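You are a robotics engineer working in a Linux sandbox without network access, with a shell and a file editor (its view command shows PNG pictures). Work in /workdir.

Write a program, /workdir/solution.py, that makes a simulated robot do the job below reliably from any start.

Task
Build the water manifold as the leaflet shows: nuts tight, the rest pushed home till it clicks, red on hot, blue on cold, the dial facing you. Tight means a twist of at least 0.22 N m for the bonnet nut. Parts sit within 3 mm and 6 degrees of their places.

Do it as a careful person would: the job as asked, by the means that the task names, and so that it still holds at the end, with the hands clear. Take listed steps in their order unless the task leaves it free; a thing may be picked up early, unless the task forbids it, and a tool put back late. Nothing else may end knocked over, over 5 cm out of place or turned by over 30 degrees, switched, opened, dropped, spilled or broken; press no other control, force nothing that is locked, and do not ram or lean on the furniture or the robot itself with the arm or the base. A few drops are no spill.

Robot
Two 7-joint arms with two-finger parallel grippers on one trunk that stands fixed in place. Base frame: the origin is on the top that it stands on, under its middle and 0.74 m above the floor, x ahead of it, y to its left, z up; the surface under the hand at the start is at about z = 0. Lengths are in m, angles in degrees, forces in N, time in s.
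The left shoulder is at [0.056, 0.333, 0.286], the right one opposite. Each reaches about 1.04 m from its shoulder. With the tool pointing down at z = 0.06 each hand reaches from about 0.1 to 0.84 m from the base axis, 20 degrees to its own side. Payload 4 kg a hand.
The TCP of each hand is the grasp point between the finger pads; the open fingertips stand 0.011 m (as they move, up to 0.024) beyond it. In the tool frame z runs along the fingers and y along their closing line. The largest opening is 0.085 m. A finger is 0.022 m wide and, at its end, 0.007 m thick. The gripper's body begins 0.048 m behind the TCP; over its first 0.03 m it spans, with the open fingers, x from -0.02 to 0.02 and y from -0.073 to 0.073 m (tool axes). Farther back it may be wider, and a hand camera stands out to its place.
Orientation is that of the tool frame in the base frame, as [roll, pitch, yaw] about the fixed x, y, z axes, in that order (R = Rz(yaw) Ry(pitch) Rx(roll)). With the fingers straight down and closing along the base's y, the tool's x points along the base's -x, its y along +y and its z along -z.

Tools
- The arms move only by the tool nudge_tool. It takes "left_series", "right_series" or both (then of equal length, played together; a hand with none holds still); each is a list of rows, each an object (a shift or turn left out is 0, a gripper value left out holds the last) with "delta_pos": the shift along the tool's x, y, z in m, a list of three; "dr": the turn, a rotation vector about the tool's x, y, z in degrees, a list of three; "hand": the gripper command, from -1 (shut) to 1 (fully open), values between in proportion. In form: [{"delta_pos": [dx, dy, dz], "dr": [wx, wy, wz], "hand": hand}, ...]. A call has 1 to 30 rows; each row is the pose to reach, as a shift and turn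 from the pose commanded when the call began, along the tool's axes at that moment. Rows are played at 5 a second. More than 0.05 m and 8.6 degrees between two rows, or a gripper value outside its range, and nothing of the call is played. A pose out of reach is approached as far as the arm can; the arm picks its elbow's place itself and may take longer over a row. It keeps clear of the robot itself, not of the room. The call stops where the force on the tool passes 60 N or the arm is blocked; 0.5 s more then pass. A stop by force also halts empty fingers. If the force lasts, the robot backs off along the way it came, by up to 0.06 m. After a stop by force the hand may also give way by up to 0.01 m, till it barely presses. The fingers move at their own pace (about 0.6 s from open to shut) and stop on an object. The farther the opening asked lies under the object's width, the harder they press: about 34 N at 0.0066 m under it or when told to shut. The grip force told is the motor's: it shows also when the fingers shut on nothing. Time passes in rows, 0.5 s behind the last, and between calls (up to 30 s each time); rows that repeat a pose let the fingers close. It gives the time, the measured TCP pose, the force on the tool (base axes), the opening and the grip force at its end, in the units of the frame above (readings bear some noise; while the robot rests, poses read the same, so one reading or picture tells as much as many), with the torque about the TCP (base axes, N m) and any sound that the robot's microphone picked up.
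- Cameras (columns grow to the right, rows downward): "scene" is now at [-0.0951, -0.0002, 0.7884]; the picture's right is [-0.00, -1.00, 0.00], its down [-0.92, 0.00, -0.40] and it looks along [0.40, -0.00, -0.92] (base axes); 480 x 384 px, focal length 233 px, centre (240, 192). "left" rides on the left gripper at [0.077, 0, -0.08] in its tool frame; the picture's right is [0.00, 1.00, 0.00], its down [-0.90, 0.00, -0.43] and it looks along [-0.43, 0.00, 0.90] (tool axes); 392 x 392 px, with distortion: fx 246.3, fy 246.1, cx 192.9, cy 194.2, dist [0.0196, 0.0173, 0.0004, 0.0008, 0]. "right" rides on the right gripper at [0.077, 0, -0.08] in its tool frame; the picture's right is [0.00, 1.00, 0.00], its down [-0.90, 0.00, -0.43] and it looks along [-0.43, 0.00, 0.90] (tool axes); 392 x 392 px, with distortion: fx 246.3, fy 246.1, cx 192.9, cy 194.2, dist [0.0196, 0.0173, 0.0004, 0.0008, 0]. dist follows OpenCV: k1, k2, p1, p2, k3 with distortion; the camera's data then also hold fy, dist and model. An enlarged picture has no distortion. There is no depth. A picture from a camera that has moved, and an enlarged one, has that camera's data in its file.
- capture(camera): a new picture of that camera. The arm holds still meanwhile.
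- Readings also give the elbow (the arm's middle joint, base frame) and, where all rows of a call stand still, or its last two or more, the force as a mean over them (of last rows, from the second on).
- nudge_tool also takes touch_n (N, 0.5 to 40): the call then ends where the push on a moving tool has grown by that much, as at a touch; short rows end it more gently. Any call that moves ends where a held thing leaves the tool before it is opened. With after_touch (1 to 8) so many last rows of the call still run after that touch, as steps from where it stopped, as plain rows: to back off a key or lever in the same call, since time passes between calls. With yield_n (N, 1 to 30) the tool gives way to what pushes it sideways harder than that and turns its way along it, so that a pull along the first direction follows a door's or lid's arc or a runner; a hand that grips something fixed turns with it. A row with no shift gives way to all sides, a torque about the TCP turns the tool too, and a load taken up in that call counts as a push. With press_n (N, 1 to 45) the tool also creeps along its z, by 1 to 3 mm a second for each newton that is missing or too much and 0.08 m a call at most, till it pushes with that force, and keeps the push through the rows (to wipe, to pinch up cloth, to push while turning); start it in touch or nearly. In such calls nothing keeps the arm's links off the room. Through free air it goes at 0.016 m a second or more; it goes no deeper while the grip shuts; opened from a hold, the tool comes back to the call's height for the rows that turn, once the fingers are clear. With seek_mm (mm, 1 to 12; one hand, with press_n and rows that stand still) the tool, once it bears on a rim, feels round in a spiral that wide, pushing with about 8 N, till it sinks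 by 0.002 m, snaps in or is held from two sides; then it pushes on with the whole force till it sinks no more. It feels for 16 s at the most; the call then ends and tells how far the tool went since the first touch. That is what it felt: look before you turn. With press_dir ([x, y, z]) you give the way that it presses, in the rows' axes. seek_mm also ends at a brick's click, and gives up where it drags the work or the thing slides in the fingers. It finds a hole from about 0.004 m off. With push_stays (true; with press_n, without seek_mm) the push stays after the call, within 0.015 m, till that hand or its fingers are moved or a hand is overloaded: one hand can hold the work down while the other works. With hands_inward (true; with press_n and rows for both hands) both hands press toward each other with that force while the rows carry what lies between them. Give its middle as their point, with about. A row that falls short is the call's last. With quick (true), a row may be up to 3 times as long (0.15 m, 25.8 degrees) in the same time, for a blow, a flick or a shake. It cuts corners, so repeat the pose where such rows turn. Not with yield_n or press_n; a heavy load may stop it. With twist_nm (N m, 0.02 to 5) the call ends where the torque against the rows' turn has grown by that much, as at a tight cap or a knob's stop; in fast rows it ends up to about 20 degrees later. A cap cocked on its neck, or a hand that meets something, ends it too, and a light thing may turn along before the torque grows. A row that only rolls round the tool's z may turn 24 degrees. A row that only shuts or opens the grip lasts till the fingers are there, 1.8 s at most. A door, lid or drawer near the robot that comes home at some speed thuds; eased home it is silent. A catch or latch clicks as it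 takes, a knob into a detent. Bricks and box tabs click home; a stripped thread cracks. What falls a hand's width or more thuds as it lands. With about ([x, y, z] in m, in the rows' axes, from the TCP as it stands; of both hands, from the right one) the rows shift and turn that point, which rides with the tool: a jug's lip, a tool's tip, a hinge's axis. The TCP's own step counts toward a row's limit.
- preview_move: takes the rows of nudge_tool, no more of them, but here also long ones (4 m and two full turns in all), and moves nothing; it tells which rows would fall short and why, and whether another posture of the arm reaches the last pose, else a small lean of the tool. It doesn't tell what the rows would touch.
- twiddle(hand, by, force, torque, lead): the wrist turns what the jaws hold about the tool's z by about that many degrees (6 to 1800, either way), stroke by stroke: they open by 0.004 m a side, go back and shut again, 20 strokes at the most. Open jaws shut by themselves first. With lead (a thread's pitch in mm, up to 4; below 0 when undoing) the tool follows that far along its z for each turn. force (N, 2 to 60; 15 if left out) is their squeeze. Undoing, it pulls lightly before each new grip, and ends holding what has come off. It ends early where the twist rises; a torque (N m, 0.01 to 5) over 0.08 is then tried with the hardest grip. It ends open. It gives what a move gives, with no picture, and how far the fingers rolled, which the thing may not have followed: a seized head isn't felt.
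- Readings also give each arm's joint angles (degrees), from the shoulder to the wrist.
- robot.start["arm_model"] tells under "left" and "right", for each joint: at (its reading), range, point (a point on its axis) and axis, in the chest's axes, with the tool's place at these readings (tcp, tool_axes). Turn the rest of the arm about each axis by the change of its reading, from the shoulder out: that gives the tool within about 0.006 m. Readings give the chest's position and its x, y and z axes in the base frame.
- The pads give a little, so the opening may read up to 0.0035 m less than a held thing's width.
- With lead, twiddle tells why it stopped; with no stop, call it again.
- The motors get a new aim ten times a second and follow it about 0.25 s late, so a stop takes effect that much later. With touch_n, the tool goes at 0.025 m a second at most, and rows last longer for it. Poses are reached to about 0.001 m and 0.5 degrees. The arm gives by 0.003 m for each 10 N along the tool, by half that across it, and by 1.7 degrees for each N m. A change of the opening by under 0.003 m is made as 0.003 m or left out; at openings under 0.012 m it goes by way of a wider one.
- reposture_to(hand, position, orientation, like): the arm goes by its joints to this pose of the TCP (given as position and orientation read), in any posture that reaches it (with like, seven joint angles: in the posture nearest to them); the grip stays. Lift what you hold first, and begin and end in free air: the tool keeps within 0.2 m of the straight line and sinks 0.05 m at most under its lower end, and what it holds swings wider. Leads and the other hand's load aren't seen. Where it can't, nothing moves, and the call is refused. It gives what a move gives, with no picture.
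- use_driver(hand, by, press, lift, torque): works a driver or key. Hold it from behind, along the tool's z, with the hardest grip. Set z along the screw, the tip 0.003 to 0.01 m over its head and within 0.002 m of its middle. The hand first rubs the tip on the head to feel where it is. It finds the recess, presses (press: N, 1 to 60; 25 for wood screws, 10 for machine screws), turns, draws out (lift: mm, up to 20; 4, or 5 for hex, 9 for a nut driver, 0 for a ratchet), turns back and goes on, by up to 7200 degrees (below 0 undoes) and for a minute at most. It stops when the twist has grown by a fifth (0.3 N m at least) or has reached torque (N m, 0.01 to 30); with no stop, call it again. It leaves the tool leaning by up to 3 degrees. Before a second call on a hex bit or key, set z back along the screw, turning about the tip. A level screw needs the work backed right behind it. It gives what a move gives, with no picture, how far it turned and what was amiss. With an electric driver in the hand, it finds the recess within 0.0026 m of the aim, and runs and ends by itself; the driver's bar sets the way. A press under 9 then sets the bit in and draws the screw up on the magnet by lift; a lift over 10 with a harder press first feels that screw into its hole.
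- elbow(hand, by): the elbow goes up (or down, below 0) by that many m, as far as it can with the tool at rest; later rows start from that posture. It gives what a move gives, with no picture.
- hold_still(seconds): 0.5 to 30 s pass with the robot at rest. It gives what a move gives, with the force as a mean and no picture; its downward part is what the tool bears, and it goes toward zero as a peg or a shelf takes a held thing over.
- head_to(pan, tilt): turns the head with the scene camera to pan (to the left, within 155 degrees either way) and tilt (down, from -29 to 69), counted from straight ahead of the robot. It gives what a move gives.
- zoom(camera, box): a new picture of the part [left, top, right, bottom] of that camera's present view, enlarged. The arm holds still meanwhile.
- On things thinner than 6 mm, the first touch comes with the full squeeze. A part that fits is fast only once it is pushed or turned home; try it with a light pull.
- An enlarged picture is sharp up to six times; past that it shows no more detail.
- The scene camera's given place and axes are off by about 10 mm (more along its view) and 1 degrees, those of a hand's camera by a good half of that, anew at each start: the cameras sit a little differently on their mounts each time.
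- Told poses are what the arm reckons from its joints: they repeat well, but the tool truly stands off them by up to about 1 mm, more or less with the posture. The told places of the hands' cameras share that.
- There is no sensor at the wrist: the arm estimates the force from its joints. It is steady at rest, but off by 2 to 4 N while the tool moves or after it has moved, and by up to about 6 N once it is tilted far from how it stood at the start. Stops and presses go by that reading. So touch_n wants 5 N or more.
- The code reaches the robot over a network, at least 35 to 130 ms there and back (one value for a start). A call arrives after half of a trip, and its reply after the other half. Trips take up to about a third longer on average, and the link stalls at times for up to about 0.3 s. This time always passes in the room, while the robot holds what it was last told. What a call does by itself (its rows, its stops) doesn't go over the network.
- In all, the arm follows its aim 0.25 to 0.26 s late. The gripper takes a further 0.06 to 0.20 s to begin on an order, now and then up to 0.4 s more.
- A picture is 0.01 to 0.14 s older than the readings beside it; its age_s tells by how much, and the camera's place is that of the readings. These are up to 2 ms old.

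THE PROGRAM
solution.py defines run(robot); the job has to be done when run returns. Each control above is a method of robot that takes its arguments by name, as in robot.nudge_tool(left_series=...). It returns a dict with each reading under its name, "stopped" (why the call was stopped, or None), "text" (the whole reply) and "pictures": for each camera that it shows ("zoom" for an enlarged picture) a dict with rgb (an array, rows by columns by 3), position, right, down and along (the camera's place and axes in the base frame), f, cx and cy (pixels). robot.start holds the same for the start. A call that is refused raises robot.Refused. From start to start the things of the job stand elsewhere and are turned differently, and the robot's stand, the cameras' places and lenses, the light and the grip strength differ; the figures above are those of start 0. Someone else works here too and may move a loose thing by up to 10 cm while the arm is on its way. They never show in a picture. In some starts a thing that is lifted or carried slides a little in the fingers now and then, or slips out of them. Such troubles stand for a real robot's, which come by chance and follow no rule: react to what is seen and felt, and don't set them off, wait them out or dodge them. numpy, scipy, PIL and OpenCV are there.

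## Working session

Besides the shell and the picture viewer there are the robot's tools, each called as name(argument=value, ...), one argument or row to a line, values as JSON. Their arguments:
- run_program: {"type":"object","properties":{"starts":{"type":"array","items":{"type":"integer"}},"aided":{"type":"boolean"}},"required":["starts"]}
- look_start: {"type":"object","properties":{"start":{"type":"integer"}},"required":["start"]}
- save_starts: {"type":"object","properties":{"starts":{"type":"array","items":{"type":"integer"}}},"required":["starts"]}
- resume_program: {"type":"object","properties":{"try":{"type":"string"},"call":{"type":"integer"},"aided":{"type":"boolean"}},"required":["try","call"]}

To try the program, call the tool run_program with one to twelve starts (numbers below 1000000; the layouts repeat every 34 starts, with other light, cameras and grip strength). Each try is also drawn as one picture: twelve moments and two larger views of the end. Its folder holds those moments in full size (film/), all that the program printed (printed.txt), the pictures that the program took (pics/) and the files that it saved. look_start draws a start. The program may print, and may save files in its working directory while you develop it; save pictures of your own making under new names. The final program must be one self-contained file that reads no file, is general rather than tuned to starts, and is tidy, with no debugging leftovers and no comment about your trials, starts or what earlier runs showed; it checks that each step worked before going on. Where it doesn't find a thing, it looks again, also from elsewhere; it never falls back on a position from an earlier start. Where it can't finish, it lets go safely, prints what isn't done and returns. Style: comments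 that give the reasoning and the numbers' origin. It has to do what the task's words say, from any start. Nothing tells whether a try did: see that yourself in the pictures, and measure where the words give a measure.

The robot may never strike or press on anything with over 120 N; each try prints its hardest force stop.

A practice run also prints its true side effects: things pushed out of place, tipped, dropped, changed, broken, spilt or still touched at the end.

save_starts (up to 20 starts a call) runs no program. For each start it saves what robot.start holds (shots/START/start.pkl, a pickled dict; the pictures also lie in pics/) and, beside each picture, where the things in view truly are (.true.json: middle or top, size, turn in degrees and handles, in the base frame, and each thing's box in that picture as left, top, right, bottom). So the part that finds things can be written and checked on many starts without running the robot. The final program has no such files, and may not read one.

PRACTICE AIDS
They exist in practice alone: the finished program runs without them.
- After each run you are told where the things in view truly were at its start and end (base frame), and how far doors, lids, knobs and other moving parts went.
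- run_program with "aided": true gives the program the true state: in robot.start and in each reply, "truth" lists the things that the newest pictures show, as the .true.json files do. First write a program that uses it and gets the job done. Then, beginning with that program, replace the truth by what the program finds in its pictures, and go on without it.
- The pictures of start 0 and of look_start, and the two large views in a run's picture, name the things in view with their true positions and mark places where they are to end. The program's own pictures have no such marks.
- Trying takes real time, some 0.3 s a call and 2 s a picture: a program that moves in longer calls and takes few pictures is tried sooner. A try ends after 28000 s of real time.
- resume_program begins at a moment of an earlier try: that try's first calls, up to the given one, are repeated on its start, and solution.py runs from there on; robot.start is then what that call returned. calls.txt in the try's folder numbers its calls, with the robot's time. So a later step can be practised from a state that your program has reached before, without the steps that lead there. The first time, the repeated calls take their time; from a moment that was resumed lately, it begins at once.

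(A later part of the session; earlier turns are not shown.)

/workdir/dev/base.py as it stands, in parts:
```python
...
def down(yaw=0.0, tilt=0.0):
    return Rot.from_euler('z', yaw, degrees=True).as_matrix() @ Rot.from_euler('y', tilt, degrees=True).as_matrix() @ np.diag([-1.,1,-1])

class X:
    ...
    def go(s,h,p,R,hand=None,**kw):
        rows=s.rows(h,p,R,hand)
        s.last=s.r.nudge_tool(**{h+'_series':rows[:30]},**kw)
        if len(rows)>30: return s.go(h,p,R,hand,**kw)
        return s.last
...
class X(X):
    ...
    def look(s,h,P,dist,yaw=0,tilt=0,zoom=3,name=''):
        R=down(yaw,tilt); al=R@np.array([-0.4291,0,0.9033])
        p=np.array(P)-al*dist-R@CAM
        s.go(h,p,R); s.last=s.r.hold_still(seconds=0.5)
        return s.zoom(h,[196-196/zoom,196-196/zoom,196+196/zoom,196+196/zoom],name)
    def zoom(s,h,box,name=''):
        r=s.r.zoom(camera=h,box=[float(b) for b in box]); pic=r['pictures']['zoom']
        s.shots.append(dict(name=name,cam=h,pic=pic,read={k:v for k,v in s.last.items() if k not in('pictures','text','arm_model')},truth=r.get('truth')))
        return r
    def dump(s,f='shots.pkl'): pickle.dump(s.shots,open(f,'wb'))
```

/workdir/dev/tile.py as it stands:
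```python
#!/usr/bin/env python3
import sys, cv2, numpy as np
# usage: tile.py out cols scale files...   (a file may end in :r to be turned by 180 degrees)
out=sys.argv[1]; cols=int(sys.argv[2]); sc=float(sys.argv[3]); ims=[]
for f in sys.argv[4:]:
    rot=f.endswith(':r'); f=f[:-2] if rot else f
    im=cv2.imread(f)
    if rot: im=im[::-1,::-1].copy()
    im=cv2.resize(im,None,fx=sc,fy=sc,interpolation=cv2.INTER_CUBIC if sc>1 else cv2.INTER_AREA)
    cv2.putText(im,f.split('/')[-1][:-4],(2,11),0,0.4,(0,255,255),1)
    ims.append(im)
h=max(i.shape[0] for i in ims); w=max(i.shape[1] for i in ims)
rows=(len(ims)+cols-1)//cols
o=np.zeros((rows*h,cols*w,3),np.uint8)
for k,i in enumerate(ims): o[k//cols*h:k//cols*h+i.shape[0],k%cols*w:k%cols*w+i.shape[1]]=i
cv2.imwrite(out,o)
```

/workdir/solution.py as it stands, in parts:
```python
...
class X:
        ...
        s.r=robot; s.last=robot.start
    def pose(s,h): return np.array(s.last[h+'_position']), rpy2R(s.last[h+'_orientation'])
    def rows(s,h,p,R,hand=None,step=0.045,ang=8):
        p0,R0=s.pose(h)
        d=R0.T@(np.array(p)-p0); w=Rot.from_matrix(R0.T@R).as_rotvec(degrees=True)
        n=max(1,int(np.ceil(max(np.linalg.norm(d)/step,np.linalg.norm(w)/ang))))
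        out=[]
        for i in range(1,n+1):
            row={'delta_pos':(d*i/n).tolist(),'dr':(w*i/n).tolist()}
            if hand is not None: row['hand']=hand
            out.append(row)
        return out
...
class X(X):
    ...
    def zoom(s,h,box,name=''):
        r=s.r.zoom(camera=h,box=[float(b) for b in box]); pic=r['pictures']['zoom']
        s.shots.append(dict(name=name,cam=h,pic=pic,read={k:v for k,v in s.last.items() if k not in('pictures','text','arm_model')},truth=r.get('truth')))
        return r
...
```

View /workdir/runs/004_start0/film.png

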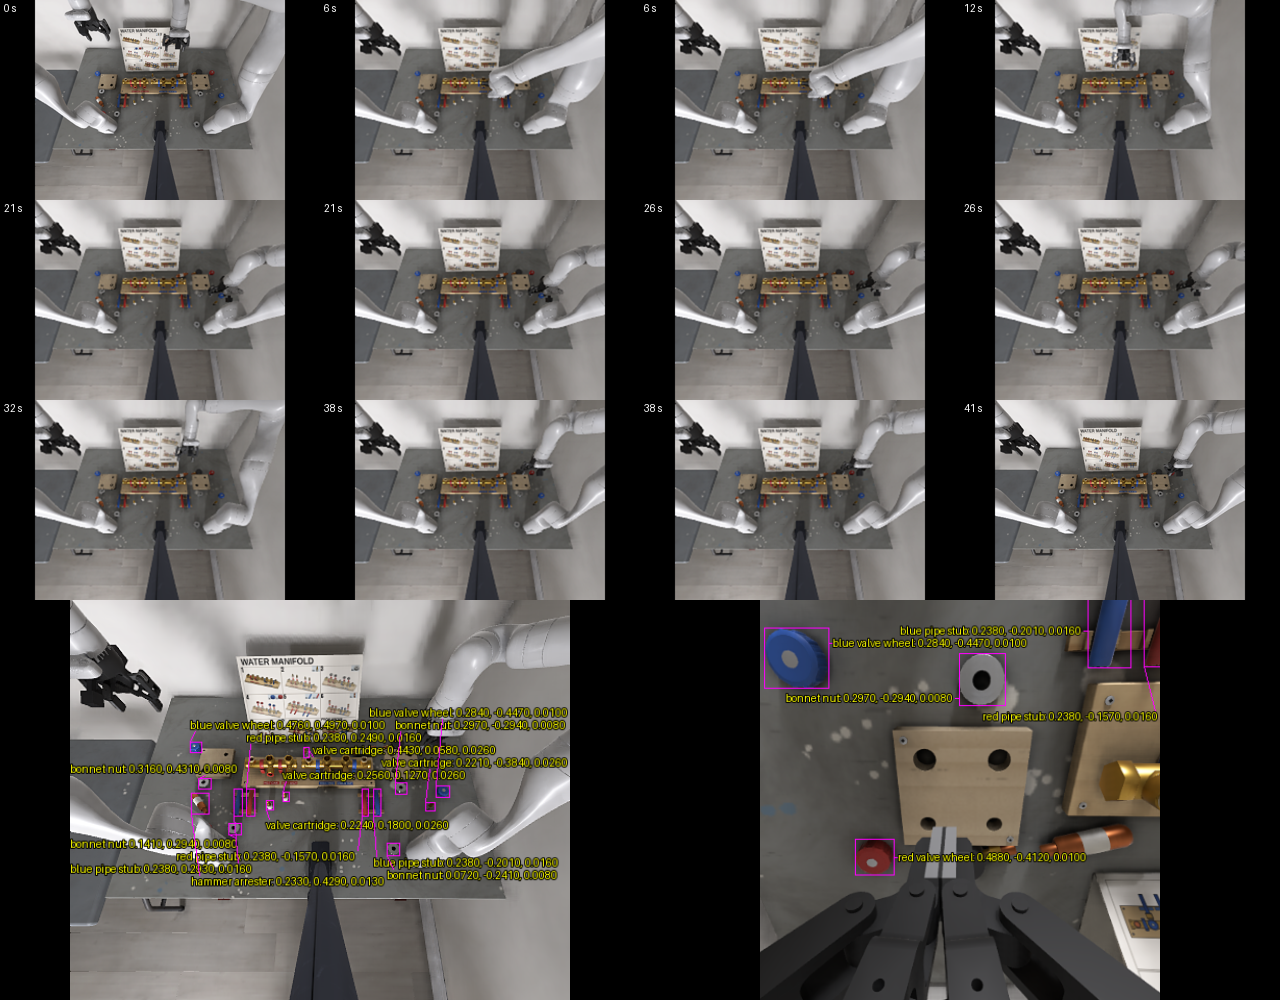

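```bash
cd /workdir; python3 - <<'EOF'
import pickle,numpy as np
from scipy.spatial.transform import Rotation as Rot
np.set_printoptions(precision=4,suppress=True)
for s in (0,4):
  d=pickle.load(open(f'shots/{s}/start.pkl','rb'))
  for h in ('left','right'):
    m=d['arm_model'][h]; P=np.array(m['point']+[m['tcp']])+d['chest position']; A=np.array(m['axis']); T=np.array(m['tool_axes']).T
    for j in range(7):
        R=Rot.from_rotvec(A[j]/np.linalg.norm(A[j])*-m['at'][j],degrees=True).as_matrix()
        P[j+1:]=(P[j+1:]-P[j])@R.T+P[j]; A[j+1:]=A[j+1:]@R.T; T=R@T
    print(s,h); print(np.hstack([P[:7],A])); print(P[7]); print(T.round(2).tolist())
EOF
python3 -c "import torch" ; python3 -c "import sklearn"; python3 -c "import matplotlib"; python3 -c "import numba"; python3 --version
```

```text
0 left
[[ 0.0601  0.3301  0.1576  0.      0.     -1.    ]
 [ 0.0601  0.3355  0.2859  0.      1.      0.    ]
 [ 0.06    0.3419  0.4963 -0.      0.      1.    ]
 [ 0.0601  0.3355  0.7067  0.      1.     -0.0001]
 [ 0.0601  0.3292  0.9151 -0.      0.0001  1.    ]
 [ 0.06    0.329   1.021   0.      1.     -0.0001]
 [ 0.06    0.3289  1.1885 -0.      0.0001  1.    ]]
[0.06   0.329  1.3305]
[[-1.0, 0.0, -0.0], [-0.0, -1.0, 0.0], [-0.0, 0.0, 1.0]]
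0 right
[[ 0.0601 -0.3299  0.1576  0.      0.      1.    ]
 [ 0.0601 -0.3353  0.2859 -0.0001  1.      0.    ]
 [ 0.0601 -0.3417  0.4963  0.     -0.     -1.    ]
 [ 0.0601 -0.3353  0.7066 -0.0001  1.      0.    ]
 [ 0.0601 -0.3289  0.9151  0.0001 -0.     -1.    ]
 [ 0.06   -0.3287  1.021  -0.0002  1.     -0.0001]
 [ 0.0601 -0.3286  1.1885 -0.     -0.     -1.    ]]
[ 0.0601 -0.3286  1.3305]
[[-1.0, 0.0, 0.0], [-0.0, -1.0, 0.0], [0.0, 0.0, 1.0]]
4 left
[[ 0.06    0.3301  0.1576  0.      0.     -1.    ]
 [ 0.06    0.3354  0.2859 -0.0001  1.      0.    ]
 [ 0.06    0.3418  0.4963  0.     -0.      1.    ]
 [ 0.06    0.3355  0.7067  0.      1.     -0.    ]
 [ 0.06    0.3291  0.9152 -0.      0.0001  1.    ]
 [ 0.0601  0.3289  1.0211 -0.0002  1.     -0.    ]
 [ 0.0601  0.3287  1.1885 -0.0001 -0.      1.    ]]
[0.06   0.3287 1.3306]
[[-1.0, 0.0, -0.0], [-0.0, -1.0, -0.0], [-0.0, -0.0, 1.0]]
4 right
[[ 0.06   -0.3299  0.1576  0.      0.      1.    ]
 [ 0.06   -0.3353  0.2859  0.      1.      0.    ]
 [ 0.06   -0.3417  0.4963  0.     -0.0001 -1.    ]
 [ 0.06   -0.3353  0.7067  0.0001  1.     -0.    ]
 [ 0.0601 -0.3289  0.9152 -0.0001 -0.0001 -1.    ]
 [ 0.06   -0.3287  1.0211  0.      1.     -0.    ]
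 [ 0.0601 -0.3285  1.1886 -0.      0.     -1.    ]]
[ 0.0601 -0.3286  1.3306]
[[-1.0, -0.0, 0.0], [0.0, -1.0, -0.0], [0.0, -0.0, 1.0]]
Python 3.13.15Traceback (most recent call last):
  File "<string>", line 1, in <module>
    import torch
ModuleNotFoundError: No module named 'torch'
Traceback (most recent call last):
  File "<string>", line 1, in <module>
    import sklearn
ModuleNotFoundError: No module named 'sklearn'
Traceback (most recent call last):
  File "<string>", line 1, in <module>
    import matplotlib
ModuleNotFoundError: No module named 'matplotlib'
Traceback (most recent call last):
  File "<string>", line 1, in <module>
    import numba
ModuleNotFoundError: No module named 'numba'
```

```bash
cd /workdir; cat dev/base.py > solution.py; cat >> solution.py <<'EOF'
def run(robot):
    x=X(robot)
    x.go('left',[0.35,0.5,0.35],down())
    for h,sg,y in (('right',-1,-0.06),('left',1,0.15)):
        for yaw,tilt,dist in ((0,0,.3),(0,25,.3),(0,-25,.3),(45,0,.3),(90,0,.3),(90,25,.3),(135,0,.32),(180,10,.32),(90,-20,.3),(-20,0,0.3),(0,10,0.2)):
            x.look(h,[0.37,y,0.05],dist,yaw=sg*yaw,tilt=tilt,zoom=1.4)
            print(h,yaw,tilt,x.last[h+'_joint angles'],x.last['stopped'])
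        x.go(h,[0.38,sg*0.3,0.2],down())
        for g in (1,0,-1):
            x.last=robot.nudge_tool(**{h+'_series':[{'hand':g}]*3})
            x.zoom(h,[0,0,392,392],'fing')
        x.go(h,[0.35,sg*0.5,0.35],down(),hand=1)
    x.last=robot.head_to(pan=0,tilt=50)
    x.zoom('scene',[0,0,480,384]); x.zoom('scene',[120,60,360,252])
    x.last=robot.head_to(pan=-50,tilt=50)
    x.zoom('scene',[0,0,480,384])
    x.last=robot.head_to(pan=50,tilt=50)
    x.zoom('scene',[0,0,480,384])
    x.dump()
EOF
```

```text
(no output)
```

run_program(
  starts=[0],
)

```text
start 0: the program ran to its end; ended at 99 s after 90 calls; force stops 0; side effects: none; picture: runs/005_start0/film.png
truly, at the start (base frame, m): valve cartridge middle [0.256, 0.127, 0.026], turned -137.0 degrees; valve cartridge middle [0.224, 0.18, 0.026], turned -85.0 degrees; valve cartridge middle [0.221, -0.384, 0.026], turned -142.0 degrees; valve cartridge middle [0.443, 0.058, 0.026], turned -55.0 degrees; bonnet nut middle [0.141, 0.294, 0.008], turned 175.0 degrees; red pipe stub middle [0.238, -0.157, 0.016], turned -90.0 degrees; bonnet nut middle [0.316, 0.431, 0.008], turned -137.0 degrees; red valve wheel middle [0.488, -0.412, 0.01], turned 21.0 degrees; red pipe stub middle [0.238, 0.249, 0.016], turned -90.0 degrees; bonnet nut middle [0.297, -0.294, 0.008], turned 116.0 degrees; blue valve wheel middle [0.476, 0.497, 0.01], turned -123.0 degrees; blue pipe stub middle [0.238, -0.201, 0.016], turned -90.0 degrees; bonnet nut middle [0.072, -0.241, 0.008], turned -100.0 degrees; blue valve wheel middle [0.284, -0.447, 0.01], turned -48.0 degrees; blue pipe stub middle [0.238, 0.293, 0.016], turned -90.0 degrees; hammer arrester middle [0.233, 0.429, 0.013], turned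 -47.0 degrees
truly, at the end (base frame, m): valve cartridge middle [0.256, 0.127, 0.026], turned -137.0 degrees; valve cartridge middle [0.224, 0.18, 0.026], turned -85.0 degrees; valve cartridge middle [0.221, -0.384, 0.026], turned -142.0 degrees; valve cartridge middle [0.443, 0.058, 0.026], turned -55.0 degrees; bonnet nut middle [0.141, 0.294, 0.008], turned 175.0 degrees; red pipe stub middle [0.238, -0.157, 0.016], turned -90.0 degrees; bonnet nut middle [0.316, 0.431, 0.008], turned -137.0 degrees; red valve wheel middle [0.488, -0.412, 0.01], turned 21.0 degrees; red pipe stub middle [0.238, 0.249, 0.016], turned -90.0 degrees; bonnet nut middle [0.297, -0.294, 0.008], turned 116.0 degrees; blue valve wheel middle [0.476, 0.497, 0.01], turned -123.0 degrees; blue pipe stub middle [0.238, -0.201, 0.016], turned -90.0 degrees; blue valve wheel middle [0.284, -0.447, 0.01], turned -48.0 degrees; blue pipe stub middle [0.238, 0.293, 0.016], turned -90.0 degrees; hammer arrester middle [0.233, 0.429, 0.013], turned -47.0 degrees; hammer arrester middle [0.462, -0.172, 0.013], turned 16.0 degrees
right 0 0 [21.5, 15.7, -30.9, 103.6, 8.9, 63.1, 124.4] None
right 0 25 [14.0, 39.4, -29.4, 71.8, 2.1, 92.1, 138.9] None
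right 0 -25 [58.8, 8.3, -22.3, 127.1, 38.7, 48.0, 72.3] None
right 45 0 [37.6, 18.4, -13.9, 97.6, 4.7, 64.6, 82.0] None
right 90 0 [44.2, 22.1, -2.6, 91.2, 1.2, 66.6, 43.2] None
right 90 25 [7.9, 9.8, -12.2, 114.5, -28.2, 50.6, 87.4] None
right 135 0 [49.4, 24.0, 11.8, 85.1, -4.9, 71.1, 7.9] None
right 180 10 [60.6, 13.8, 21.4, 100.1, 1.3, 59.4, -40.9] None
right 90 -20 [58.2, 41.9, 1.5, 66.1, 9.8, 89.2, 31.4] None
right -20 0 [23.2, 13.4, -25.2, 105.6, 6.6, 62.3, 149.3] None
right 0 10 [22.7, 32.1, -19.6, 97.0, 4.4, 60.3, 137.5] None
left 0 0 [-27.2, 22.9, -80.9, 112.5, 24.7, 65.9, 116.7] None
left 0 25 [-12.6, 47.5, -67.0, 80.2, 23.5, 95.2, 126.2] None
left 0 -25 [-49.3, 5.8, -122.1, 138.5, 42.4, 45.1, 76.8] None
left 45 0 [-93.5, -19.1, -113.7, 107.6, -19.3, 65.5, 121.9] None
left 90 0 [-96.1, -30.6, -104.7, 100.8, -31.0, 73.2, 88.7] None
left 90 25 [-123.3, -17.3, -109.1, 116.0, -43.0, 71.8, 123.2] None
left 135 0 [-101.5, -41.3, -93.0, 93.4, -41.5, 85.3, 56.2] None
left 180 10 [-90.3, -46.0, -72.1, 107.2, -47.6, 81.3, 25.5] None
left 90 -20 [-93.8, -50.5, -106.6, 82.5, -28.5, 87.1, 75.3] None
left -20 0 [-135.1, -5.2, -160.8, 114.4, -2.1, 60.8, 175.2] None
left 0 10 [-140.2, -26.8, -155.9, 106.5, -15.6, 59.2, 172.1] None
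```

```bash
cd /workdir; cat > dev/ba.py <<'EOF'
import pickle,cv2,numpy as np,sys
from scipy.optimize import least_squares
from scipy.spatial.transform import Rotation as Rot
np.set_printoptions(precision=4,suppress=True,linewidth=200)
def camR(p): 
    R=np.stack([p['right'],p['down'],p['along']],1); u,s,v=np.linalg.svd(R); return u@v
def calibrate(S,free=True):
    sift=cv2.SIFT_create(contrastThreshold=0.02); F=[]
    for s in S:
        g=cv2.cvtColor(s['pic']['rgb'],cv2.COLOR_RGB2GRAY); g=cv2.resize(g,None,fx=2,fy=2,interpolation=cv2.INTER_CUBIC)
        k,d=sift.detectAndCompute(g,None); p=s['pic']
        uv=(np.array([q.pt for q in k])-0.25+0.5)/2   # pixel-edge coordinates
        F.append((np.c_[(uv[:,0]-p['cx'])/p['f'],(uv[:,1]-p['cy'])/p['f'],np.ones(len(uv))],d))
    bf=cv2.BFMatcher(); I=[];J=[];A=[];B=[]
    for i in range(len(S)):
        for j in range(i):
            for m,n in bf.knnMatch(F[i][1],F[j][1],k=2):
                if m.distance<0.7*n.distance: I.append(i);J.append(j);A.append(F[i][0][m.queryIdx]);B.append(F[j][0][m.trainIdx])
    I,J,A,B=map(np.array,(I,J,A,B))
    R0=np.array([camR(s['pic']) for s in S]); C0=np.array([s['pic']['position'] for s in S]); H=np.array([s['cam']=='left' for s in S]).astype(int)
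    n=len(S)
    def cams(x):
        e=x[:12].reshape(2,6)[H]; v=x[12:].reshape(n,6) if len(x)>12 else np.zeros((n,6))
        R=R0@Rot.from_rotvec(e[:,3:]+v[:,3:]).as_matrix(); C=C0+np.einsum('nij,nj->ni',R0,e[:,:3]+v[:,:3]); return R,C
    def geo(x):
        R,C=cams(x); a=np.einsum('nij,nj->ni',R[I],A); b=np.einsum('nij,nj->ni',R[J],B)
        nn=np.cross(a,b); L=np.linalg.norm(nn,axis=1); t=C[J]-C[I]
        ta=np.einsum('ni,ni->n',np.cross(t,b),nn)/L**2
        return np.einsum('ni,ni->n',t,nn)/L, C[I]+a*ta[:,None], L
    x=np.zeros(12); d,P,L=geo(x)
    ok=(abs(d)<0.015)&(P[:,2]>-0.03)&(P[:,2]<0.12)&(L>0.08); I,J,A,B=I[ok],J[ok],A[ok],B[ok]
    for sc in (0.003,0.001,0.0004):
        x=least_squares(lambda x:geo(x)[0]/sc,x,loss='cauchy',x_scale=0.001).x
    d=geo(x)[0]; print(len(d),np.median(abs(d))*1000,(abs(d)<0.001).mean()); print(x.reshape(2,6)*[1e3,1e3,1e3,57.3,57.3,57.3])
    if free:
        ok=abs(d)<0.0015; I,J,A,B=I[ok],J[ok],A[ok],B[ok]
        x=np.r_[x,np.zeros(6*n)]; w=np.tile([1/0.0004]*3+[1/0.001]*3,n)
        x=least_squares(lambda x:np.r_[geo(x)[0]/0.0003,x[12:]*w],x,loss='soft_l1',x_scale=0.001).x
        d=geo(x)[0]; print(len(d),np.median(abs(d))*1000); print(x[:12].reshape(2,6)*[1e3,1e3,1e3,57.3,57.3,57.3]); print('view sd',x[12:].reshape(n,6).std(0)*[1e3,1e3,1e3,57.3,57.3,57.3])
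    R,C=cams(x)
    for s,r,c in zip(S,R,C): s['R']=r; s['C']=c
    d,P,L=geo(x); print(np.histogram(P[:,2]*1000,np.arange(-5,26,1))[0])
    return x[:12].reshape(2,6)
if __name__=='__main__':
    S=pickle.load(open(sys.argv[1],'rb'))
    V=[s for s in S if s['cam']!='scene' and s['name']!='fing']
    e=calibrate(V); pickle.dump((V,e),open('/tmp/cal.pkl','wb'))
EOF
time python3 dev/ba.py runs/005_start0/shots.pkl; python3 - <<'EOF'
import pickle,cv2
S=pickle.load(open('/workdir/runs/005_start0/shots.pkl','rb'))
for i,s in enumerate(S): cv2.imwrite(f'/tmp/s/{i:02d}.png',s['pic']['rgb'][:,:,::-1])
EOF
dev/tile.py /tmp/a.png 2 1.3 /tmp/s/28.png /tmp/s/29.png /tmp/s/30.png /tmp/s/31.png
```

```text
16552 0.22826629679926297 0.9000724987916868
[[ 6.3141  1.6379 -0.785  -0.2414 -0.2086 -0.0138]
 [-7.5938 -2.8415  2.8996  0.3575  0.2229  0.2727]]
15269 0.11914265409969871
[[  9.1603   2.0663   9.5574  -0.1358  -0.1298  -0.1073]
 [-10.2244  -2.6235  12.8531   0.389    0.2732   0.1606]]
view sd [3.1899 2.0443 1.5687 0.0295 0.0387 0.0153]
[   3    3    3    7    7    6   15   46  385  673  104   39   23   36   26   29   28   30   39   42  104  159  206  113  167  566 5140 1120  186  155]
real	0m46.428s
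user	1m24.503s
sys	0m0.885s
```

View /tmp/a.png

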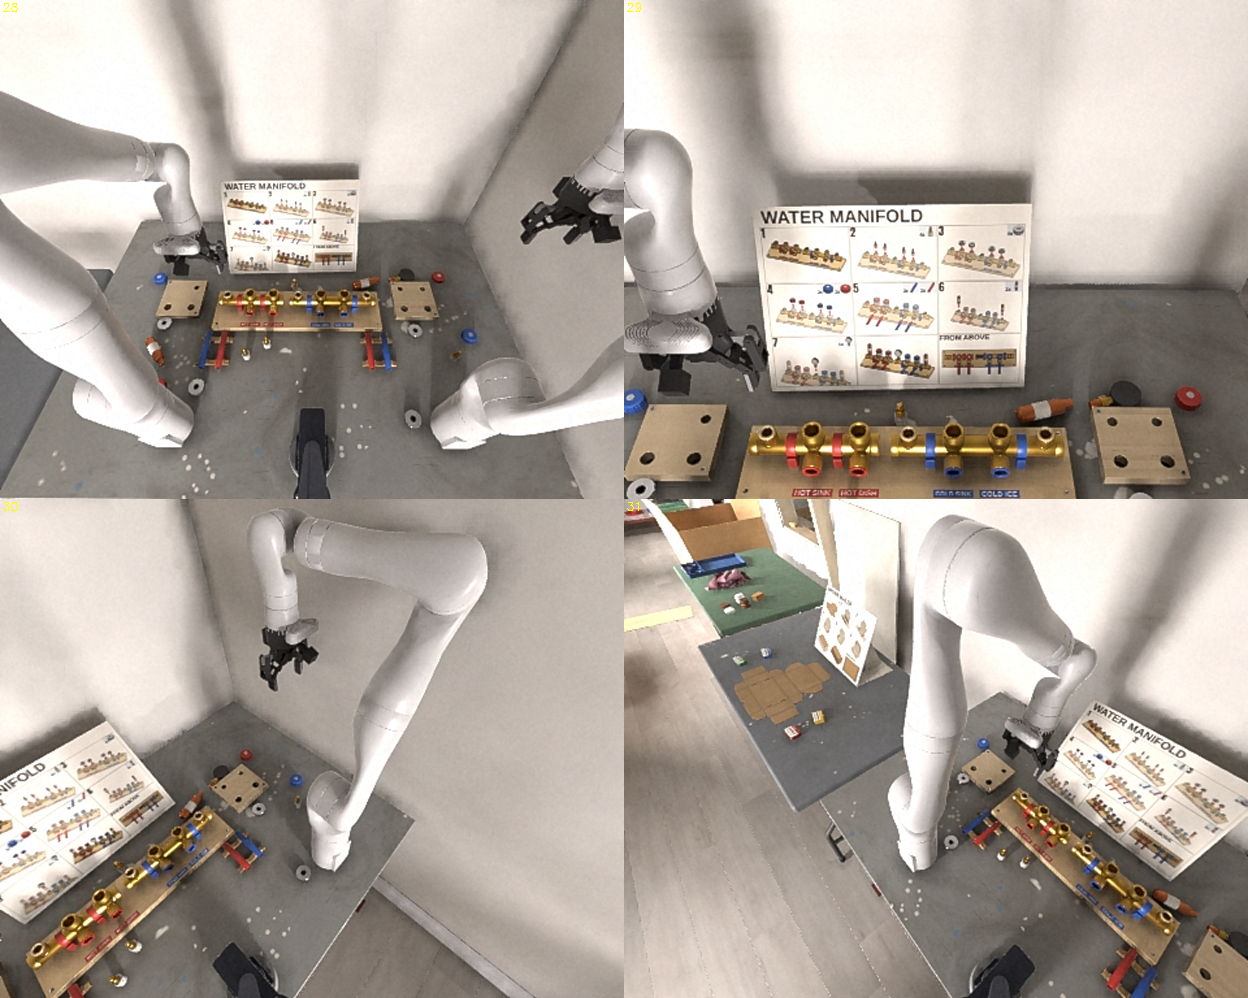

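```bash
cd /workdir; sed -i "s|return np.einsum('ni,ni->n',t,nn)/L, C\[I\]|return np.einsum('ni,ni->n',t,nn)/L*0.28/np.maximum(np.sqrt(abs(ta*np.einsum('ni,ni->n',np.cross(t,a),nn)/L**2)),0.1), C[I]|" dev/ba.py; sed -i "s|ok=abs(d)<0.0015; I,J|ok=(abs(d)<0.0015)\&(np.random.rand(len(d))<0.4); I,J|" dev/ba.py; OMP_NUM_THREADS=1 python3 dev/ba.py runs/005_start0/shots.pkl
cat > dev/ortho.py <<'EOF'
import pickle,cv2,numpy as np
def warp(s,O,U,V,w,h):
    # plane picture: pixel (i,j) -> O+U*(i+.5)+V*(j+.5)
    p=s['pic']; K=np.array([[p['f'],0,p['cx']-.5],[0,p['f'],p['cy']-.5],[0,0,1]])
    O,U,V=map(np.array,(O,U,V))
    H=K@s['R'].T@np.stack([U,V,O+(U+V)/2-s['C']],1)
    im=cv2.warpPerspective(p['rgb'],H,(w,h),flags=cv2.INTER_CUBIC|cv2.WARP_INVERSE_MAP)
    m=cv2.warpPerspective(np.ones(p['rgb'].shape[:2],np.uint8),H,(w,h),flags=cv2.INTER_NEAREST|cv2.WARP_INVERSE_MAP)
    return im,m
def mean(V,*a):
    W=[warp(s,*a) for s in V]; n=sum(m.astype(float) for _,m in W)
    return (sum(i.astype(float)*m[...,None] for i,m in W)/np.maximum(n,1)[...,None]).astype(np.uint8)
EOF
python3 - <<'EOF'
import sys; sys.path.insert(0,'/workdir/dev')
from ortho import *
V,e=pickle.load(open('/tmp/cal.pkl','rb'))
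out=[]
for z in (0.018,0.08,0.09):
    im=mean(V,[0.44,0.30,z],[0,-0.0004,0],[-0.0004,0,0],1250,400 if z<0.02 else 260)
    for k in range(0,1250,50): cv2.line(im,(k,0),(k,6),(255,255,0),1); cv2.putText(im,str(300-int(k*0.4)),(k,18),0,0.35,(255,255,0))
    for k in range(0,400,50): cv2.line(im,(0,k),(6,k),(255,255,0),1); cv2.putText(im,str(440-int(k*0.4)),(8,k+4),0,0.35,(255,255,0))
    out.append(im)
cv2.imwrite('/tmp/a.png',np.vstack(out)[:,:,::-1])
EOF
```

```text
16731 0.1973910083439576 0.8981531289223597
[[ 6.2396  1.614  -0.7694 -0.245  -0.1964 -0.0117]
 [-7.6475 -2.9306  2.8623  0.3435  0.2311  0.2728]]
6101 0.1086139407079012
[[ 6.0431  2.4141 -0.7578 -0.1398 -0.149  -0.0651]
 [-7.6817 -2.6999  2.4784  0.3767  0.2481  0.2009]]
view sd [0.1316 0.1875 0.1897 0.0195 0.0205 0.0163]
[   5    4    9   22  247  148   27   15    8   15    8   15   11   17   17   15   27   54   73   51   48  122  891 1702  142   66   62   25   27   45]
```

View /tmp/a.png

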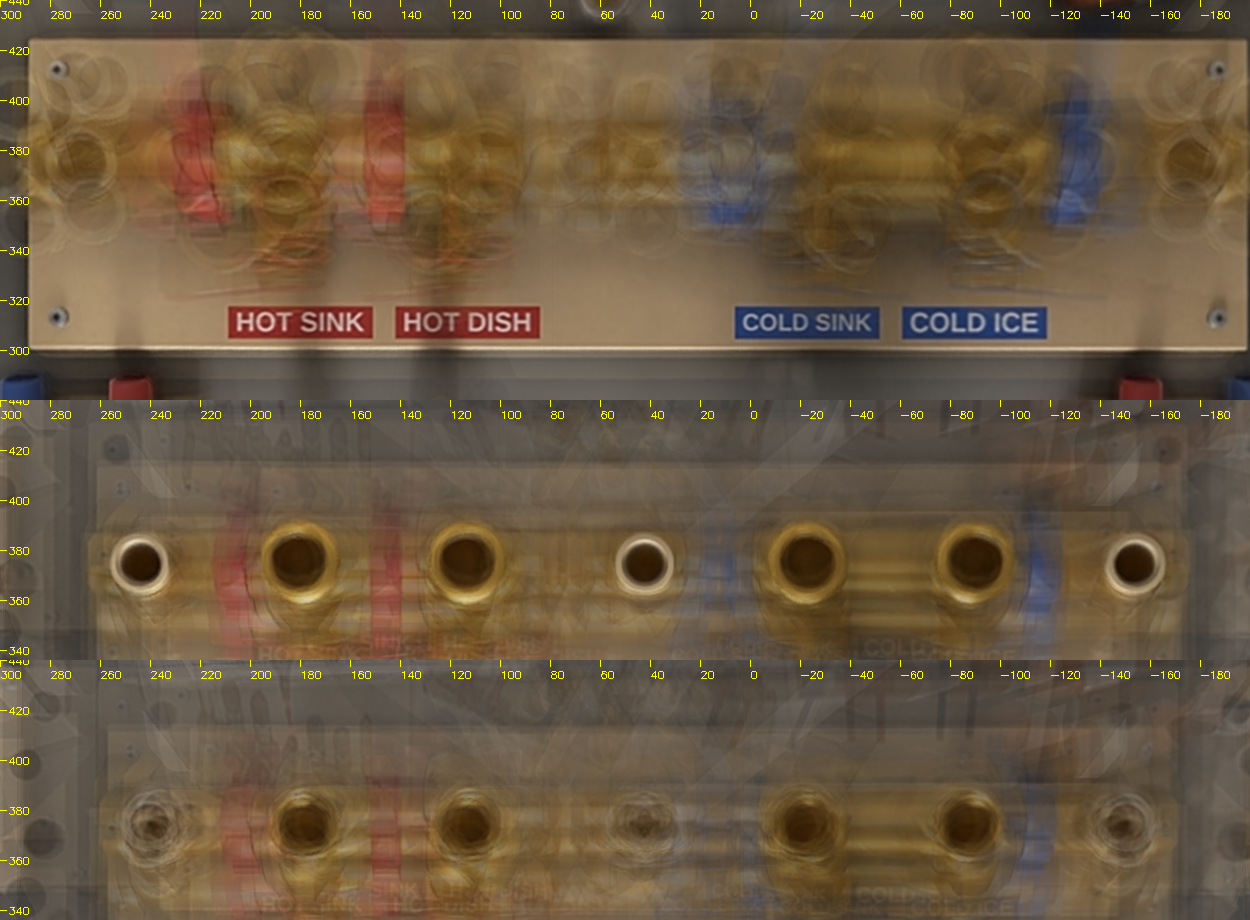

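```bash
cd /workdir; cat > dev/sweep.py <<'EOF'
import sys; sys.path.insert(0,'/workdir/dev')
from ortho import *
from scipy.optimize import minimize
from scipy.ndimage import map_coordinates
np.set_printoptions(precision=4,suppress=True,linewidth=200)
def pr(s,P):
    d=(P-s['C'])@s['R']; p=s['pic']; return np.stack([p['cx']+p['f']*d[...,0]/d[...,2]-.5,p['cy']+p['f']*d[...,1]/d[...,2]-.5],-1)
def samp(s,P):
    uv=pr(s,P).astype(np.float32); im=s.setdefault('f32',s['pic']['rgb'].astype(np.float32))
    return cv2.remap(im,uv[...,0],uv[...,1],cv2.INTER_CUBIC,borderValue=(np.nan,)*3)
def ring(V,c,ax,r,w=0.0003,mincos=0.5):
    ax=np.array(ax,float); u=np.cross(ax,[0.1,0.9,0.3]); u/=np.linalg.norm(u); v=np.cross(ax,u)
    a=np.linspace(0,2*np.pi,64,endpoint=False); D=np.cos(a)[:,None]*u+np.sin(a)[:,None]*v
    U=[s for s in V if (abs(pr(s,np.array(c))-196)<170).all() and (s['C']-c)@ax/np.linalg.norm(s['C']-c)>mincos]
    def f(x):
        x=x/1000; t=0
        for s in U:
            q=samp(s,x[:3]+D[None]*np.array([x[3]-w,x[3]+w])[:,None,None]); t+=np.nanmean(np.sqrt(np.linalg.norm(q[1]-q[0],axis=-1)+3))
        return -t/len(U)
    best=None
    for k in range(8):
        x0=np.r_[c,r]*1000+np.random.randn(4)*[.7,.7,1.2,.4]*(k>0)
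        o=minimize(f,x0,method='Nelder-Mead',options=dict(initial_simplex=x0+np.vstack([np.zeros(4),np.eye(4)*.6]),xatol=.02,fatol=.001))
        if best is None or o.fun<best.fun: best=o
    return best.x.round(2),round(-best.fun,2),len(U)
if __name__=='__main__':
    V,e=pickle.load(open('/tmp/cal.pkl','rb'))
    for y in (0.244,0.0425,-0.1535):
        for r in (0.008,0.012): print('cream',ring(V,np.array([0.3745,y,0.079]),[0,0,1],r))
    for y in (0.179,0.113,-0.022,-0.089):
        for r in (0.0105,0.015): print('valve',ring(V,np.array([0.3745,y,0.085]),[0,0,1],r))
    for x,y in ((0.4125,0.277),(0.3135,0.277),(0.4125,-0.187),(0.3135,-0.187)): print('screw',ring(V,np.array([x,y,0.0185]),[0,0,1],0.0035))
    for y in (0.179,0.113,-0.022,-0.089):
        for r in (0.008,0.012): print('stub',ring(V,np.array([0.337,y,0.052]),[-1,0,0],r,mincos=0.3))
EOF
OMP_NUM_THREADS=1 python3 dev/sweep.py
```

```text
cream (array([374.99, 244.59,  78.03,   7.97]), np.float64(11.51), 9)
cream (array([373.58, 246.37,  78.62,  10.08]), np.float64(8.27), 9)
cream (array([374.87,  42.06,  78.15,   7.96]), np.float64(11.06), 20)
cream (array([372.78,  43.35,  78.08,  10.12]), np.float64(8.09), 20)
cream (array([ 374.72, -154.66,   78.45,    7.93]), np.float64(9.67), 10)
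cream (array([ 374.61, -154.82,   78.23,   12.11]), np.float64(6.85), 10)
valve (array([374.92, 179.75,  83.09,  10.51]), np.float64(8.93), 11)
valve (array([374.19, 180.97,  85.03,  13.22]), np.float64(6.95), 11)
valve (array([374.9 , 112.92,  83.24,  10.46]), np.float64(9.31), 11)
valve (array([373.38, 112.07,  86.9 ,  13.1 ]), np.float64(6.78), 11)
valve (array([374.84, -22.87,  83.15,  10.49]), np.float64(7.73), 11)
valve (array([373.01, -21.24,  85.26,  12.27]), np.float64(6.21), 11)
valve (array([374.72, -89.66,  83.2 ,  10.59]), np.float64(8.06), 11)
valve (array([374.19, -87.32,  83.67,  12.52]), np.float64(6.16), 11)
screw (array([411.92, 276.39,  19.79,   1.25]), np.float64(9.53), 10)
screw (array([313.11, 276.5 ,  19.84,   1.3 ]), np.float64(10.22), 10)
screw (array([ 411.57, -186.59,   20.25,    1.17]), np.float64(7.81), 10)
screw (array([ 312.77, -186.68,   20.15,    1.24]), np.float64(8.73), 9)
stub (array([332.44, 179.6 ,  57.8 ,   1.93]), np.float64(8.11), 3)
stub (array([335.44, 179.21,  48.97,  13.7 ]), np.float64(3.9), 3)
stub (array([335.02, 115.09,  52.08,  -0.11]), np.float64(7.64), 3)
stub (array([334.39, 114.17,  49.87,  13.5 ]), np.float64(4.01), 3)
stub (array([333.44, -22.4 ,  54.23,   2.96]), np.float64(4.56), 2)
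stub (array([335.06, -23.47,  49.47,  13.96]), np.float64(3.63), 2)
stub (array([332.97, -86.69,  55.18,   1.6 ]), np.float64(6.58), 3)
stub (array([337.51, -87.42,  50.36,  11.24]), np.float64(3.37), 3)
```

```bash
cd /workdir; cat > dev/base.py <<'EOF'
import numpy as np, cv2, math, pickle
from scipy.spatial.transform import Rotation as Rot
np.set_printoptions(precision=4,suppress=True,linewidth=200)
def rpy2R(o): return Rot.from_euler('xyz', o, degrees=True).as_matrix()
def Rz(a): return Rot.from_euler('z', a, degrees=True).as_matrix()
def Ry(a): return Rot.from_euler('y', a, degrees=True).as_matrix()
def Rx(a): return Rot.from_euler('x', a, degrees=True).as_matrix()
def down(yaw=0.0, tilt=0.0): return Rz(yaw) @ Ry(tilt) @ np.diag([-1.,1,-1])
CAM=np.array([0.077,0,-0.08]); AL=np.array([-0.4291,0,0.9033])
L1,L2,L3=0.4208,0.3143,0.3095
def tip(g): return 0.011+math.sqrt(0.0575**2-(g/2-0.0055)**2)-0.044
def hv(g): return float(np.clip(g/0.085*2-1,-1,1))
def zyz(R):
    return np.degrees(np.stack([np.arctan2(R[...,1,2],R[...,0,2]),np.arccos(np.clip(R[...,2,2],-1,1)),np.arctan2(R[...,2,1],-R[...,2,0])],-1))
def ik(h,p,R):
    sg=1 if h=='left' else -1
    S=np.array([0.06,sg*0.33,0.286]); W=np.array(p)-L3*R[:,2]; d=np.linalg.norm(W-S); n=(W-S)/d
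    c=(d*d-L1*L1-L2*L2)/(2*L1*L2)
    if abs(c)>1: return None
    q4=math.degrees(math.acos(c)); up=np.array([0,0,1.])-n[2]*n; up/=np.linalg.norm(up); sd=np.cross(n,up)
    a=(d*d+L1*L1-L2*L2)/(2*d); r=math.sqrt(L1*L1-a*a); best=None
    for psi in range(-70,71,5):
        E=S+a*n+r*(math.cos(math.radians(psi))*up+math.sin(math.radians(psi))*sd)
        u=(E-S)/L1; f=(W-E)/L2; x=f-(f@u)*u; x/=np.linalg.norm(x); R3=np.stack([x,np.cross(u,x),u],1)
        A=zyz(R3); B=zyz((R3@Ry(q4)).T@R@np.diag([-1.,-1,1]))
        q=np.array([-sg*A[0],A[1],sg*A[2],q4,sg*B[0],B[1],sg*B[2]])
        m=min((np.array([175,126,175,145,175,117,175])-abs(q)).min(),15)
        sc=m-abs(psi)/10
        if best is None or sc>best[0]: best=(sc,q,m)
    return best[1] if best[2]>0 else None
class X:
    shots=[]
    def __init__(s, robot): s.r=robot; s.last=robot.start
    def pose(s,h): return np.array(s.last[h+'_position']), rpy2R(s.last[h+'_orientation'])
    def say(s,h,tag=''):
        l=s.last; known=('clock','left_','right_','chest','head','left j','right j','stops so')
        print(tag,'t',l['clock'],'p',l[h+'_position'],l[h+'_orientation'],'F',l[h+'_force'],'T',l[h+'_wrist_torque'],'gap',l[h+'_finger_gap'],l[h+'_gripper_force'],'|',' / '.join(t for t in l['text'].split('\n') if not t.startswith(known)))
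    def rows(s,h,p,R,hand=None,step=0.045,ang=8):
        p0,R0=s.pose(h)
        d=R0.T@(np.array(p)-p0); w=Rot.from_matrix(R0.T@R).as_rotvec(degrees=True)
        n=max(1,int(np.ceil(max(np.linalg.norm(d)/step,np.linalg.norm(w)/ang))))
        out=[]
        for i in range(1,n+1):
            row={'delta_pos':(d*i/n).tolist(),'dr':(w*i/n).tolist()}
            if hand is not None: row['hand']=hand
            out.append(row)
        return out
    def nudge(s,h,rows,**kw):
        s.last=s.r.nudge_tool(**{h+'_series':rows},**kw); return s.last
    def go(s,h,p,R=None,hand=None,step=0.045,hold=2,**kw):
        if R is None: R=s.pose(h)[1]
        rows=s.rows(h,p,R,hand,step); rows+=[rows[-1]]*hold
        s.nudge(h,rows[:30],**kw)
        if len(rows)>30+hold: return s.go(h,p,R,hand,step,hold,**kw)
        return s.last
    def rel(s,h,d,**kw): return s.go(h,s.pose(h)[0]+d,**kw)
    def grip(s,h,v): return s.nudge(h,[{'hand':v}]*2)
    def post(s,h,p,R):
        q=ik(h,p,R)
        s.last=s.r.reposture_to(hand=h,position=[float(v) for v in p],orientation=Rot.from_matrix(R).as_euler('xyz',degrees=True).tolist(),like=q.tolist())
        print('post',q.round(),s.last[h+'_joint angles'],s.last['clock'],(s.pose(h)[0]-p)*1000)
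    def view(s,P,dist,yaw=0,tilt=0):
        R=down(yaw,tilt); return np.array(P)-R@AL*dist-R@CAM,R
    def at(s,h,P,size,name=''):
        p,R=s.pose(h); d=R.T@(np.array(P)-p)-CAM; z=d@AL
        if h=='left': d=d+[0,0.0076,0]
        else: d=d-[0,0.006,0]
        u=193+246*d[1]/z; v=194+246*(d@[-0.9033,0,-0.4291])/z; w=max(33,246*size/z/2)
        u,v=np.clip([u,v],w,392-w)
        return s.zoom(h,[u-w,v-w,u+w,v+w],name)
    def zoom(s,h,box,name=''):
        r=s.r.zoom(camera=h,box=[float(b) for b in box]); pic=r['pictures']['zoom']
        s.shots.append(dict(name=name,cam=h,pic=pic,read={k:v for k,v in s.last.items() if k not in('pictures','text','arm_model')},truth=r.get('truth')))
        s.dump(); return r
    def dump(s,f='shots.pkl'): pickle.dump(s.shots,open(f,'wb'))
EOF
cat > dev/show.py <<'EOF'
#!/usr/bin/env python3
import pickle,cv2,sys,os,glob,subprocess
R=sorted(glob.glob('/workdir/runs/*/shots.pkl'))[-1]
S=pickle.load(open(R,'rb')); fs=[]
idx=[int(a) for a in sys.argv[3:]] or range(len(S))
for i in idx:
    s=S[i]; f=f"/tmp/s/{i:02d}_{s['name']}.png"; cv2.imwrite(f,s['pic']['rgb'][:,:,::-1]); fs.append(f+(':r' if s['cam']!='scene' else ''))
subprocess.run(['/workdir/dev/tile.py','/tmp/a.png',sys.argv[1],sys.argv[2]]+fs)
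EOF
chmod +x dev/show.py
cat dev/base.py > solution.py; cat >> solution.py <<'EOF'
def run(robot):
    x=X(robot); h='right'; V=np.array([0.37485,-0.02287,0.085])
    x.post('left',*x.view([0.256,0.127,0.03],0.25,yaw=-20,tilt=-35) if 0 else x.view([0.256,0.127,0.06],0.3,yaw=-90+180,tilt=0))
    x.post('left',[0.35,0.35,0.3],down(90))
    x.post(h,[0.256,0.127,0.2],down(0)); x.say(h)
    x.go(h,[0.256,0.127,0.10],down(0),hand=hv(0.04)); x.say(h)
    x.at(h,[0.256,0.127,0.026],0.06,'cart')
    x.go(h,[0.256,0.127,0.058],down(0),touch_n=8); x.say(h,'down')
    x.grip(h,-1); x.say(h,'grip')
    x.rel(h,[0,0,0.12]); x.say(h,'lift')
    x.at(h,x.pose(h)[0]-[0,0,0.03],0.08,'held')
    x.go(h,V+[0,0,0.075],down(0)); x.go(h,V+[0,0,0.065],down(0)); x.say(h,'over')
    x.post('left',[0.30,0.18,0.2],down(-20+0,-40) if 0 else down(120,60))
    x.at('left',V+[0,0,0.03],0.1,'side')
    x.at(h,V+[0,0,0.02],0.08,'over')
    x.go(h,V+[0,0,0.02],down(0),step=0.005,touch_n=6,hold=0); x.say(h,'touch')
    x.at('left',V+[0,0,0.03],0.1,'side')
    for f in (8,14,20,28):
        x.nudge(h,[{}]*8,press_n=f); x.say(h,'press%d'%f)
    x.at('left',V+[0,0,0.03],0.1,'side')
    x.grip(h,hv(0.04)); x.say(h,'open'); x.rel(h,[0,0,0.06]); x.say(h)
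    x.at('left',V+[0,0,0.01],0.08,'side'); x.at(h,V+[0,0,0.01],0.05,'in')
    print([t for t in x.shots[-1]['truth'] if t['centre'][2]>0.05])
EOF
```

```text
(no output)
```

run_program(
  starts=[0],
  aided=true,
)

```text
start 0: the program crashed; ended at 27 s after 11 calls; force stops 0; side effects: wm core hot a is still touched; picture: runs/006_start0/film.png
truly, at the start (base frame, m): valve cartridge middle [0.256, 0.127, 0.026], turned -137.0 degrees; valve cartridge middle [0.224, 0.18, 0.026], turned -85.0 degrees; valve cartridge middle [0.221, -0.384, 0.026], turned -142.0 degrees; valve cartridge middle [0.443, 0.058, 0.026], turned -55.0 degrees; bonnet nut middle [0.141, 0.294, 0.008], turned 175.0 degrees; red pipe stub middle [0.238, -0.157, 0.016], turned -90.0 degrees; bonnet nut middle [0.316, 0.431, 0.008], turned -137.0 degrees; red valve wheel middle [0.488, -0.412, 0.01], turned 21.0 degrees; red pipe stub middle [0.238, 0.249, 0.016], turned -90.0 degrees; bonnet nut middle [0.297, -0.294, 0.008], turned 116.0 degrees; blue valve wheel middle [0.476, 0.497, 0.01], turned -123.0 degrees; blue pipe stub middle [0.238, -0.201, 0.016], turned -90.0 degrees; bonnet nut middle [0.072, -0.241, 0.008], turned -100.0 degrees; blue valve wheel middle [0.284, -0.447, 0.01], turned -48.0 degrees; blue pipe stub middle [0.238, 0.293, 0.016], turned -90.0 degrees; hammer arrester middle [0.233, 0.429, 0.013], turned -47.0 degrees
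truly, at the end (base frame, m): valve cartridge middle [0.374, -0.024, 0.119], turned -138.0 degrees; valve cartridge middle [0.224, 0.18, 0.026], turned -85.0 degrees; valve cartridge middle [0.221, -0.384, 0.026], turned -142.0 degrees; valve cartridge middle [0.443, 0.058, 0.026], turned -55.0 degrees; bonnet nut middle [0.141, 0.294, 0.008], turned 175.0 degrees; red pipe stub middle [0.238, -0.157, 0.016], turned -90.0 degrees; bonnet nut middle [0.316, 0.431, 0.008], turned -137.0 degrees; red valve wheel middle [0.488, -0.412, 0.01], turned 21.0 degrees; red pipe stub middle [0.238, 0.249, 0.016], turned -90.0 degrees; bonnet nut middle [0.297, -0.294, 0.008], turned 116.0 degrees; blue valve wheel middle [0.476, 0.497, 0.01], turned -123.0 degrees; blue pipe stub middle [0.238, -0.201, 0.016], turned -90.0 degrees; bonnet nut middle [0.072, -0.241, 0.008], turned -100.0 degrees; blue valve wheel middle [0.284, -0.447, 0.01], turned -48.0 degrees; blue pipe stub middle [0.238, 0.293, 0.016], turned -90.0 degrees; hammer arrester middle [0.233, 0.429, 0.013], turned -47.0 degrees
post [ 52.   6.   0. 112.  -0.  63.  38.] [48.9, 5.9, -3.7, 111.3, 0.4, 63.1, 37.4] 6.0 [-0.3   0.13  0.21]
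post [-110.    4. -110.  109.    4.   72.   89.] [-111.8, -1.5, -103.4, 107.6, -1.3, 72.1, 99.1] 13.8 [ 0.1 -0.2 -0.4]
post [ 67.  31.   0.  85.  -0.  64. 113.] [64.9, 31.0, -2.8, 85.1, 1.6, 64.3, 111.9] 16.8 [-0.4  0.  -0.4]
 t 16.8 p [0.2556, 0.127, 0.1996] [-179.7, -0.1, 179.9] F [1.0, -0.8, -0.8] T [0.18, 0.03, 0.05] gap 0.0851 0.1 | 
 t 18.4 p [0.2567, 0.1271, 0.1006] [179.8, -0.1, 179.9] F [0.1, -1.0, -0.2] T [0.04, -0.01, 0.1] gap 0.0409 0.0 | 
down t 21.1 p [0.2562, 0.1272, 0.0577] [179.8, -0.1, 179.9] F [0.3, -2.1, -1.5] T [0.22, 0.02, 0.09] gap 0.0409 0.0 | 
grip t 22.5 p [0.2558, 0.1274, 0.0577] [179.8, 0.2, -179.8] F [-0.5, -0.5, 0.3] T [0.15, -0.09, -0.01] gap 0.014 34.2 | 
lift t 24.1 p [0.2557, 0.1274, 0.178] [179.8, 0.2, -179.7] F [0.4, -0.9, -1.0] T [0.23, 0.06, -0.04] gap 0.014 33.4 | 
over t 27.4 p [0.3742, -0.0233, 0.1503] [-179.8, -0.3, 179.8] F [-0.2, -0.8, -1.2] T [0.13, -0.07, 0.17] gap 0.014 33.9 | 
Traceback (most recent call last):
  File "solution.py", line 88, in run
    x.post('left',[0.30,0.18,0.2],down(-20+0,-40) if 0 else down(120,60))
    ~~~~~~^^^^^^^^^^^^^^^^^^^^^^^^^^^^^^^^^^^^^^^^^^^^^^^^^^^^^^^^^^^^^^^
  File "solution.py", line 60, in post
    s.last=s.r.reposture_to(hand=h,position=[float(v) for v in p],orientation=Rot.from_matrix(R).as_euler('xyz',degrees=True).tolist(),like=q.tolist())
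                                                                                                                                            ^^^^^^^^
AttributeError: 'NoneType' object has no attribute 'tolist'
```

```bash
cd /workdir; cat >> dev/base.py <<'EOF'
    def watch(s,h,P,dist=0.3,tilt=-45,yaws=(-90,-75,-60,-45,-30,-105,-120)):
        for y in yaws:
            p,R=s.view(P,dist,y,tilt)
            if ik(h,p,R) is not None:
                try: s.post(h,p,R); print('watch',y); return
                except s.r.Refused as e: print(e)
        print('no watch pose')
EOF
cat dev/base.py > solution.py; cat >> solution.py <<'EOF'
def run(robot):
    x=X(robot); h='right'; V=np.array([0.37485,-0.02287,0.085])
    x.watch('left',V+[0,0,0.03])
    x.at('left',V+[0,0,0.04],0.1,'side')
    x.at(h,V+[0,0,0.02],0.08,'over')
    x.go(h,V+[0,0,0.02],down(0),step=0.005,touch_n=6,hold=0); x.say(h,'touch')
    x.at('left',V+[0,0,0.03],0.1,'side')
    for f in (8,14,20,28):
        x.nudge(h,[{}]*8,press_n=f); x.say(h,'press%d'%f)
    x.at('left',V+[0,0,0.03],0.1,'side')
    x.grip(h,hv(0.04)); x.say(h,'open'); x.rel(h,[0,0,0.06]); x.say(h)
    x.at('left',V+[0,0,0.01],0.08,'side'); x.at(h,V+[0,0,0.01],0.05,'in')
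    print([t for t in x.shots[-1]['truth'] if t['centre'][2]>0.05])
EOF
```

```text
(no output)
```

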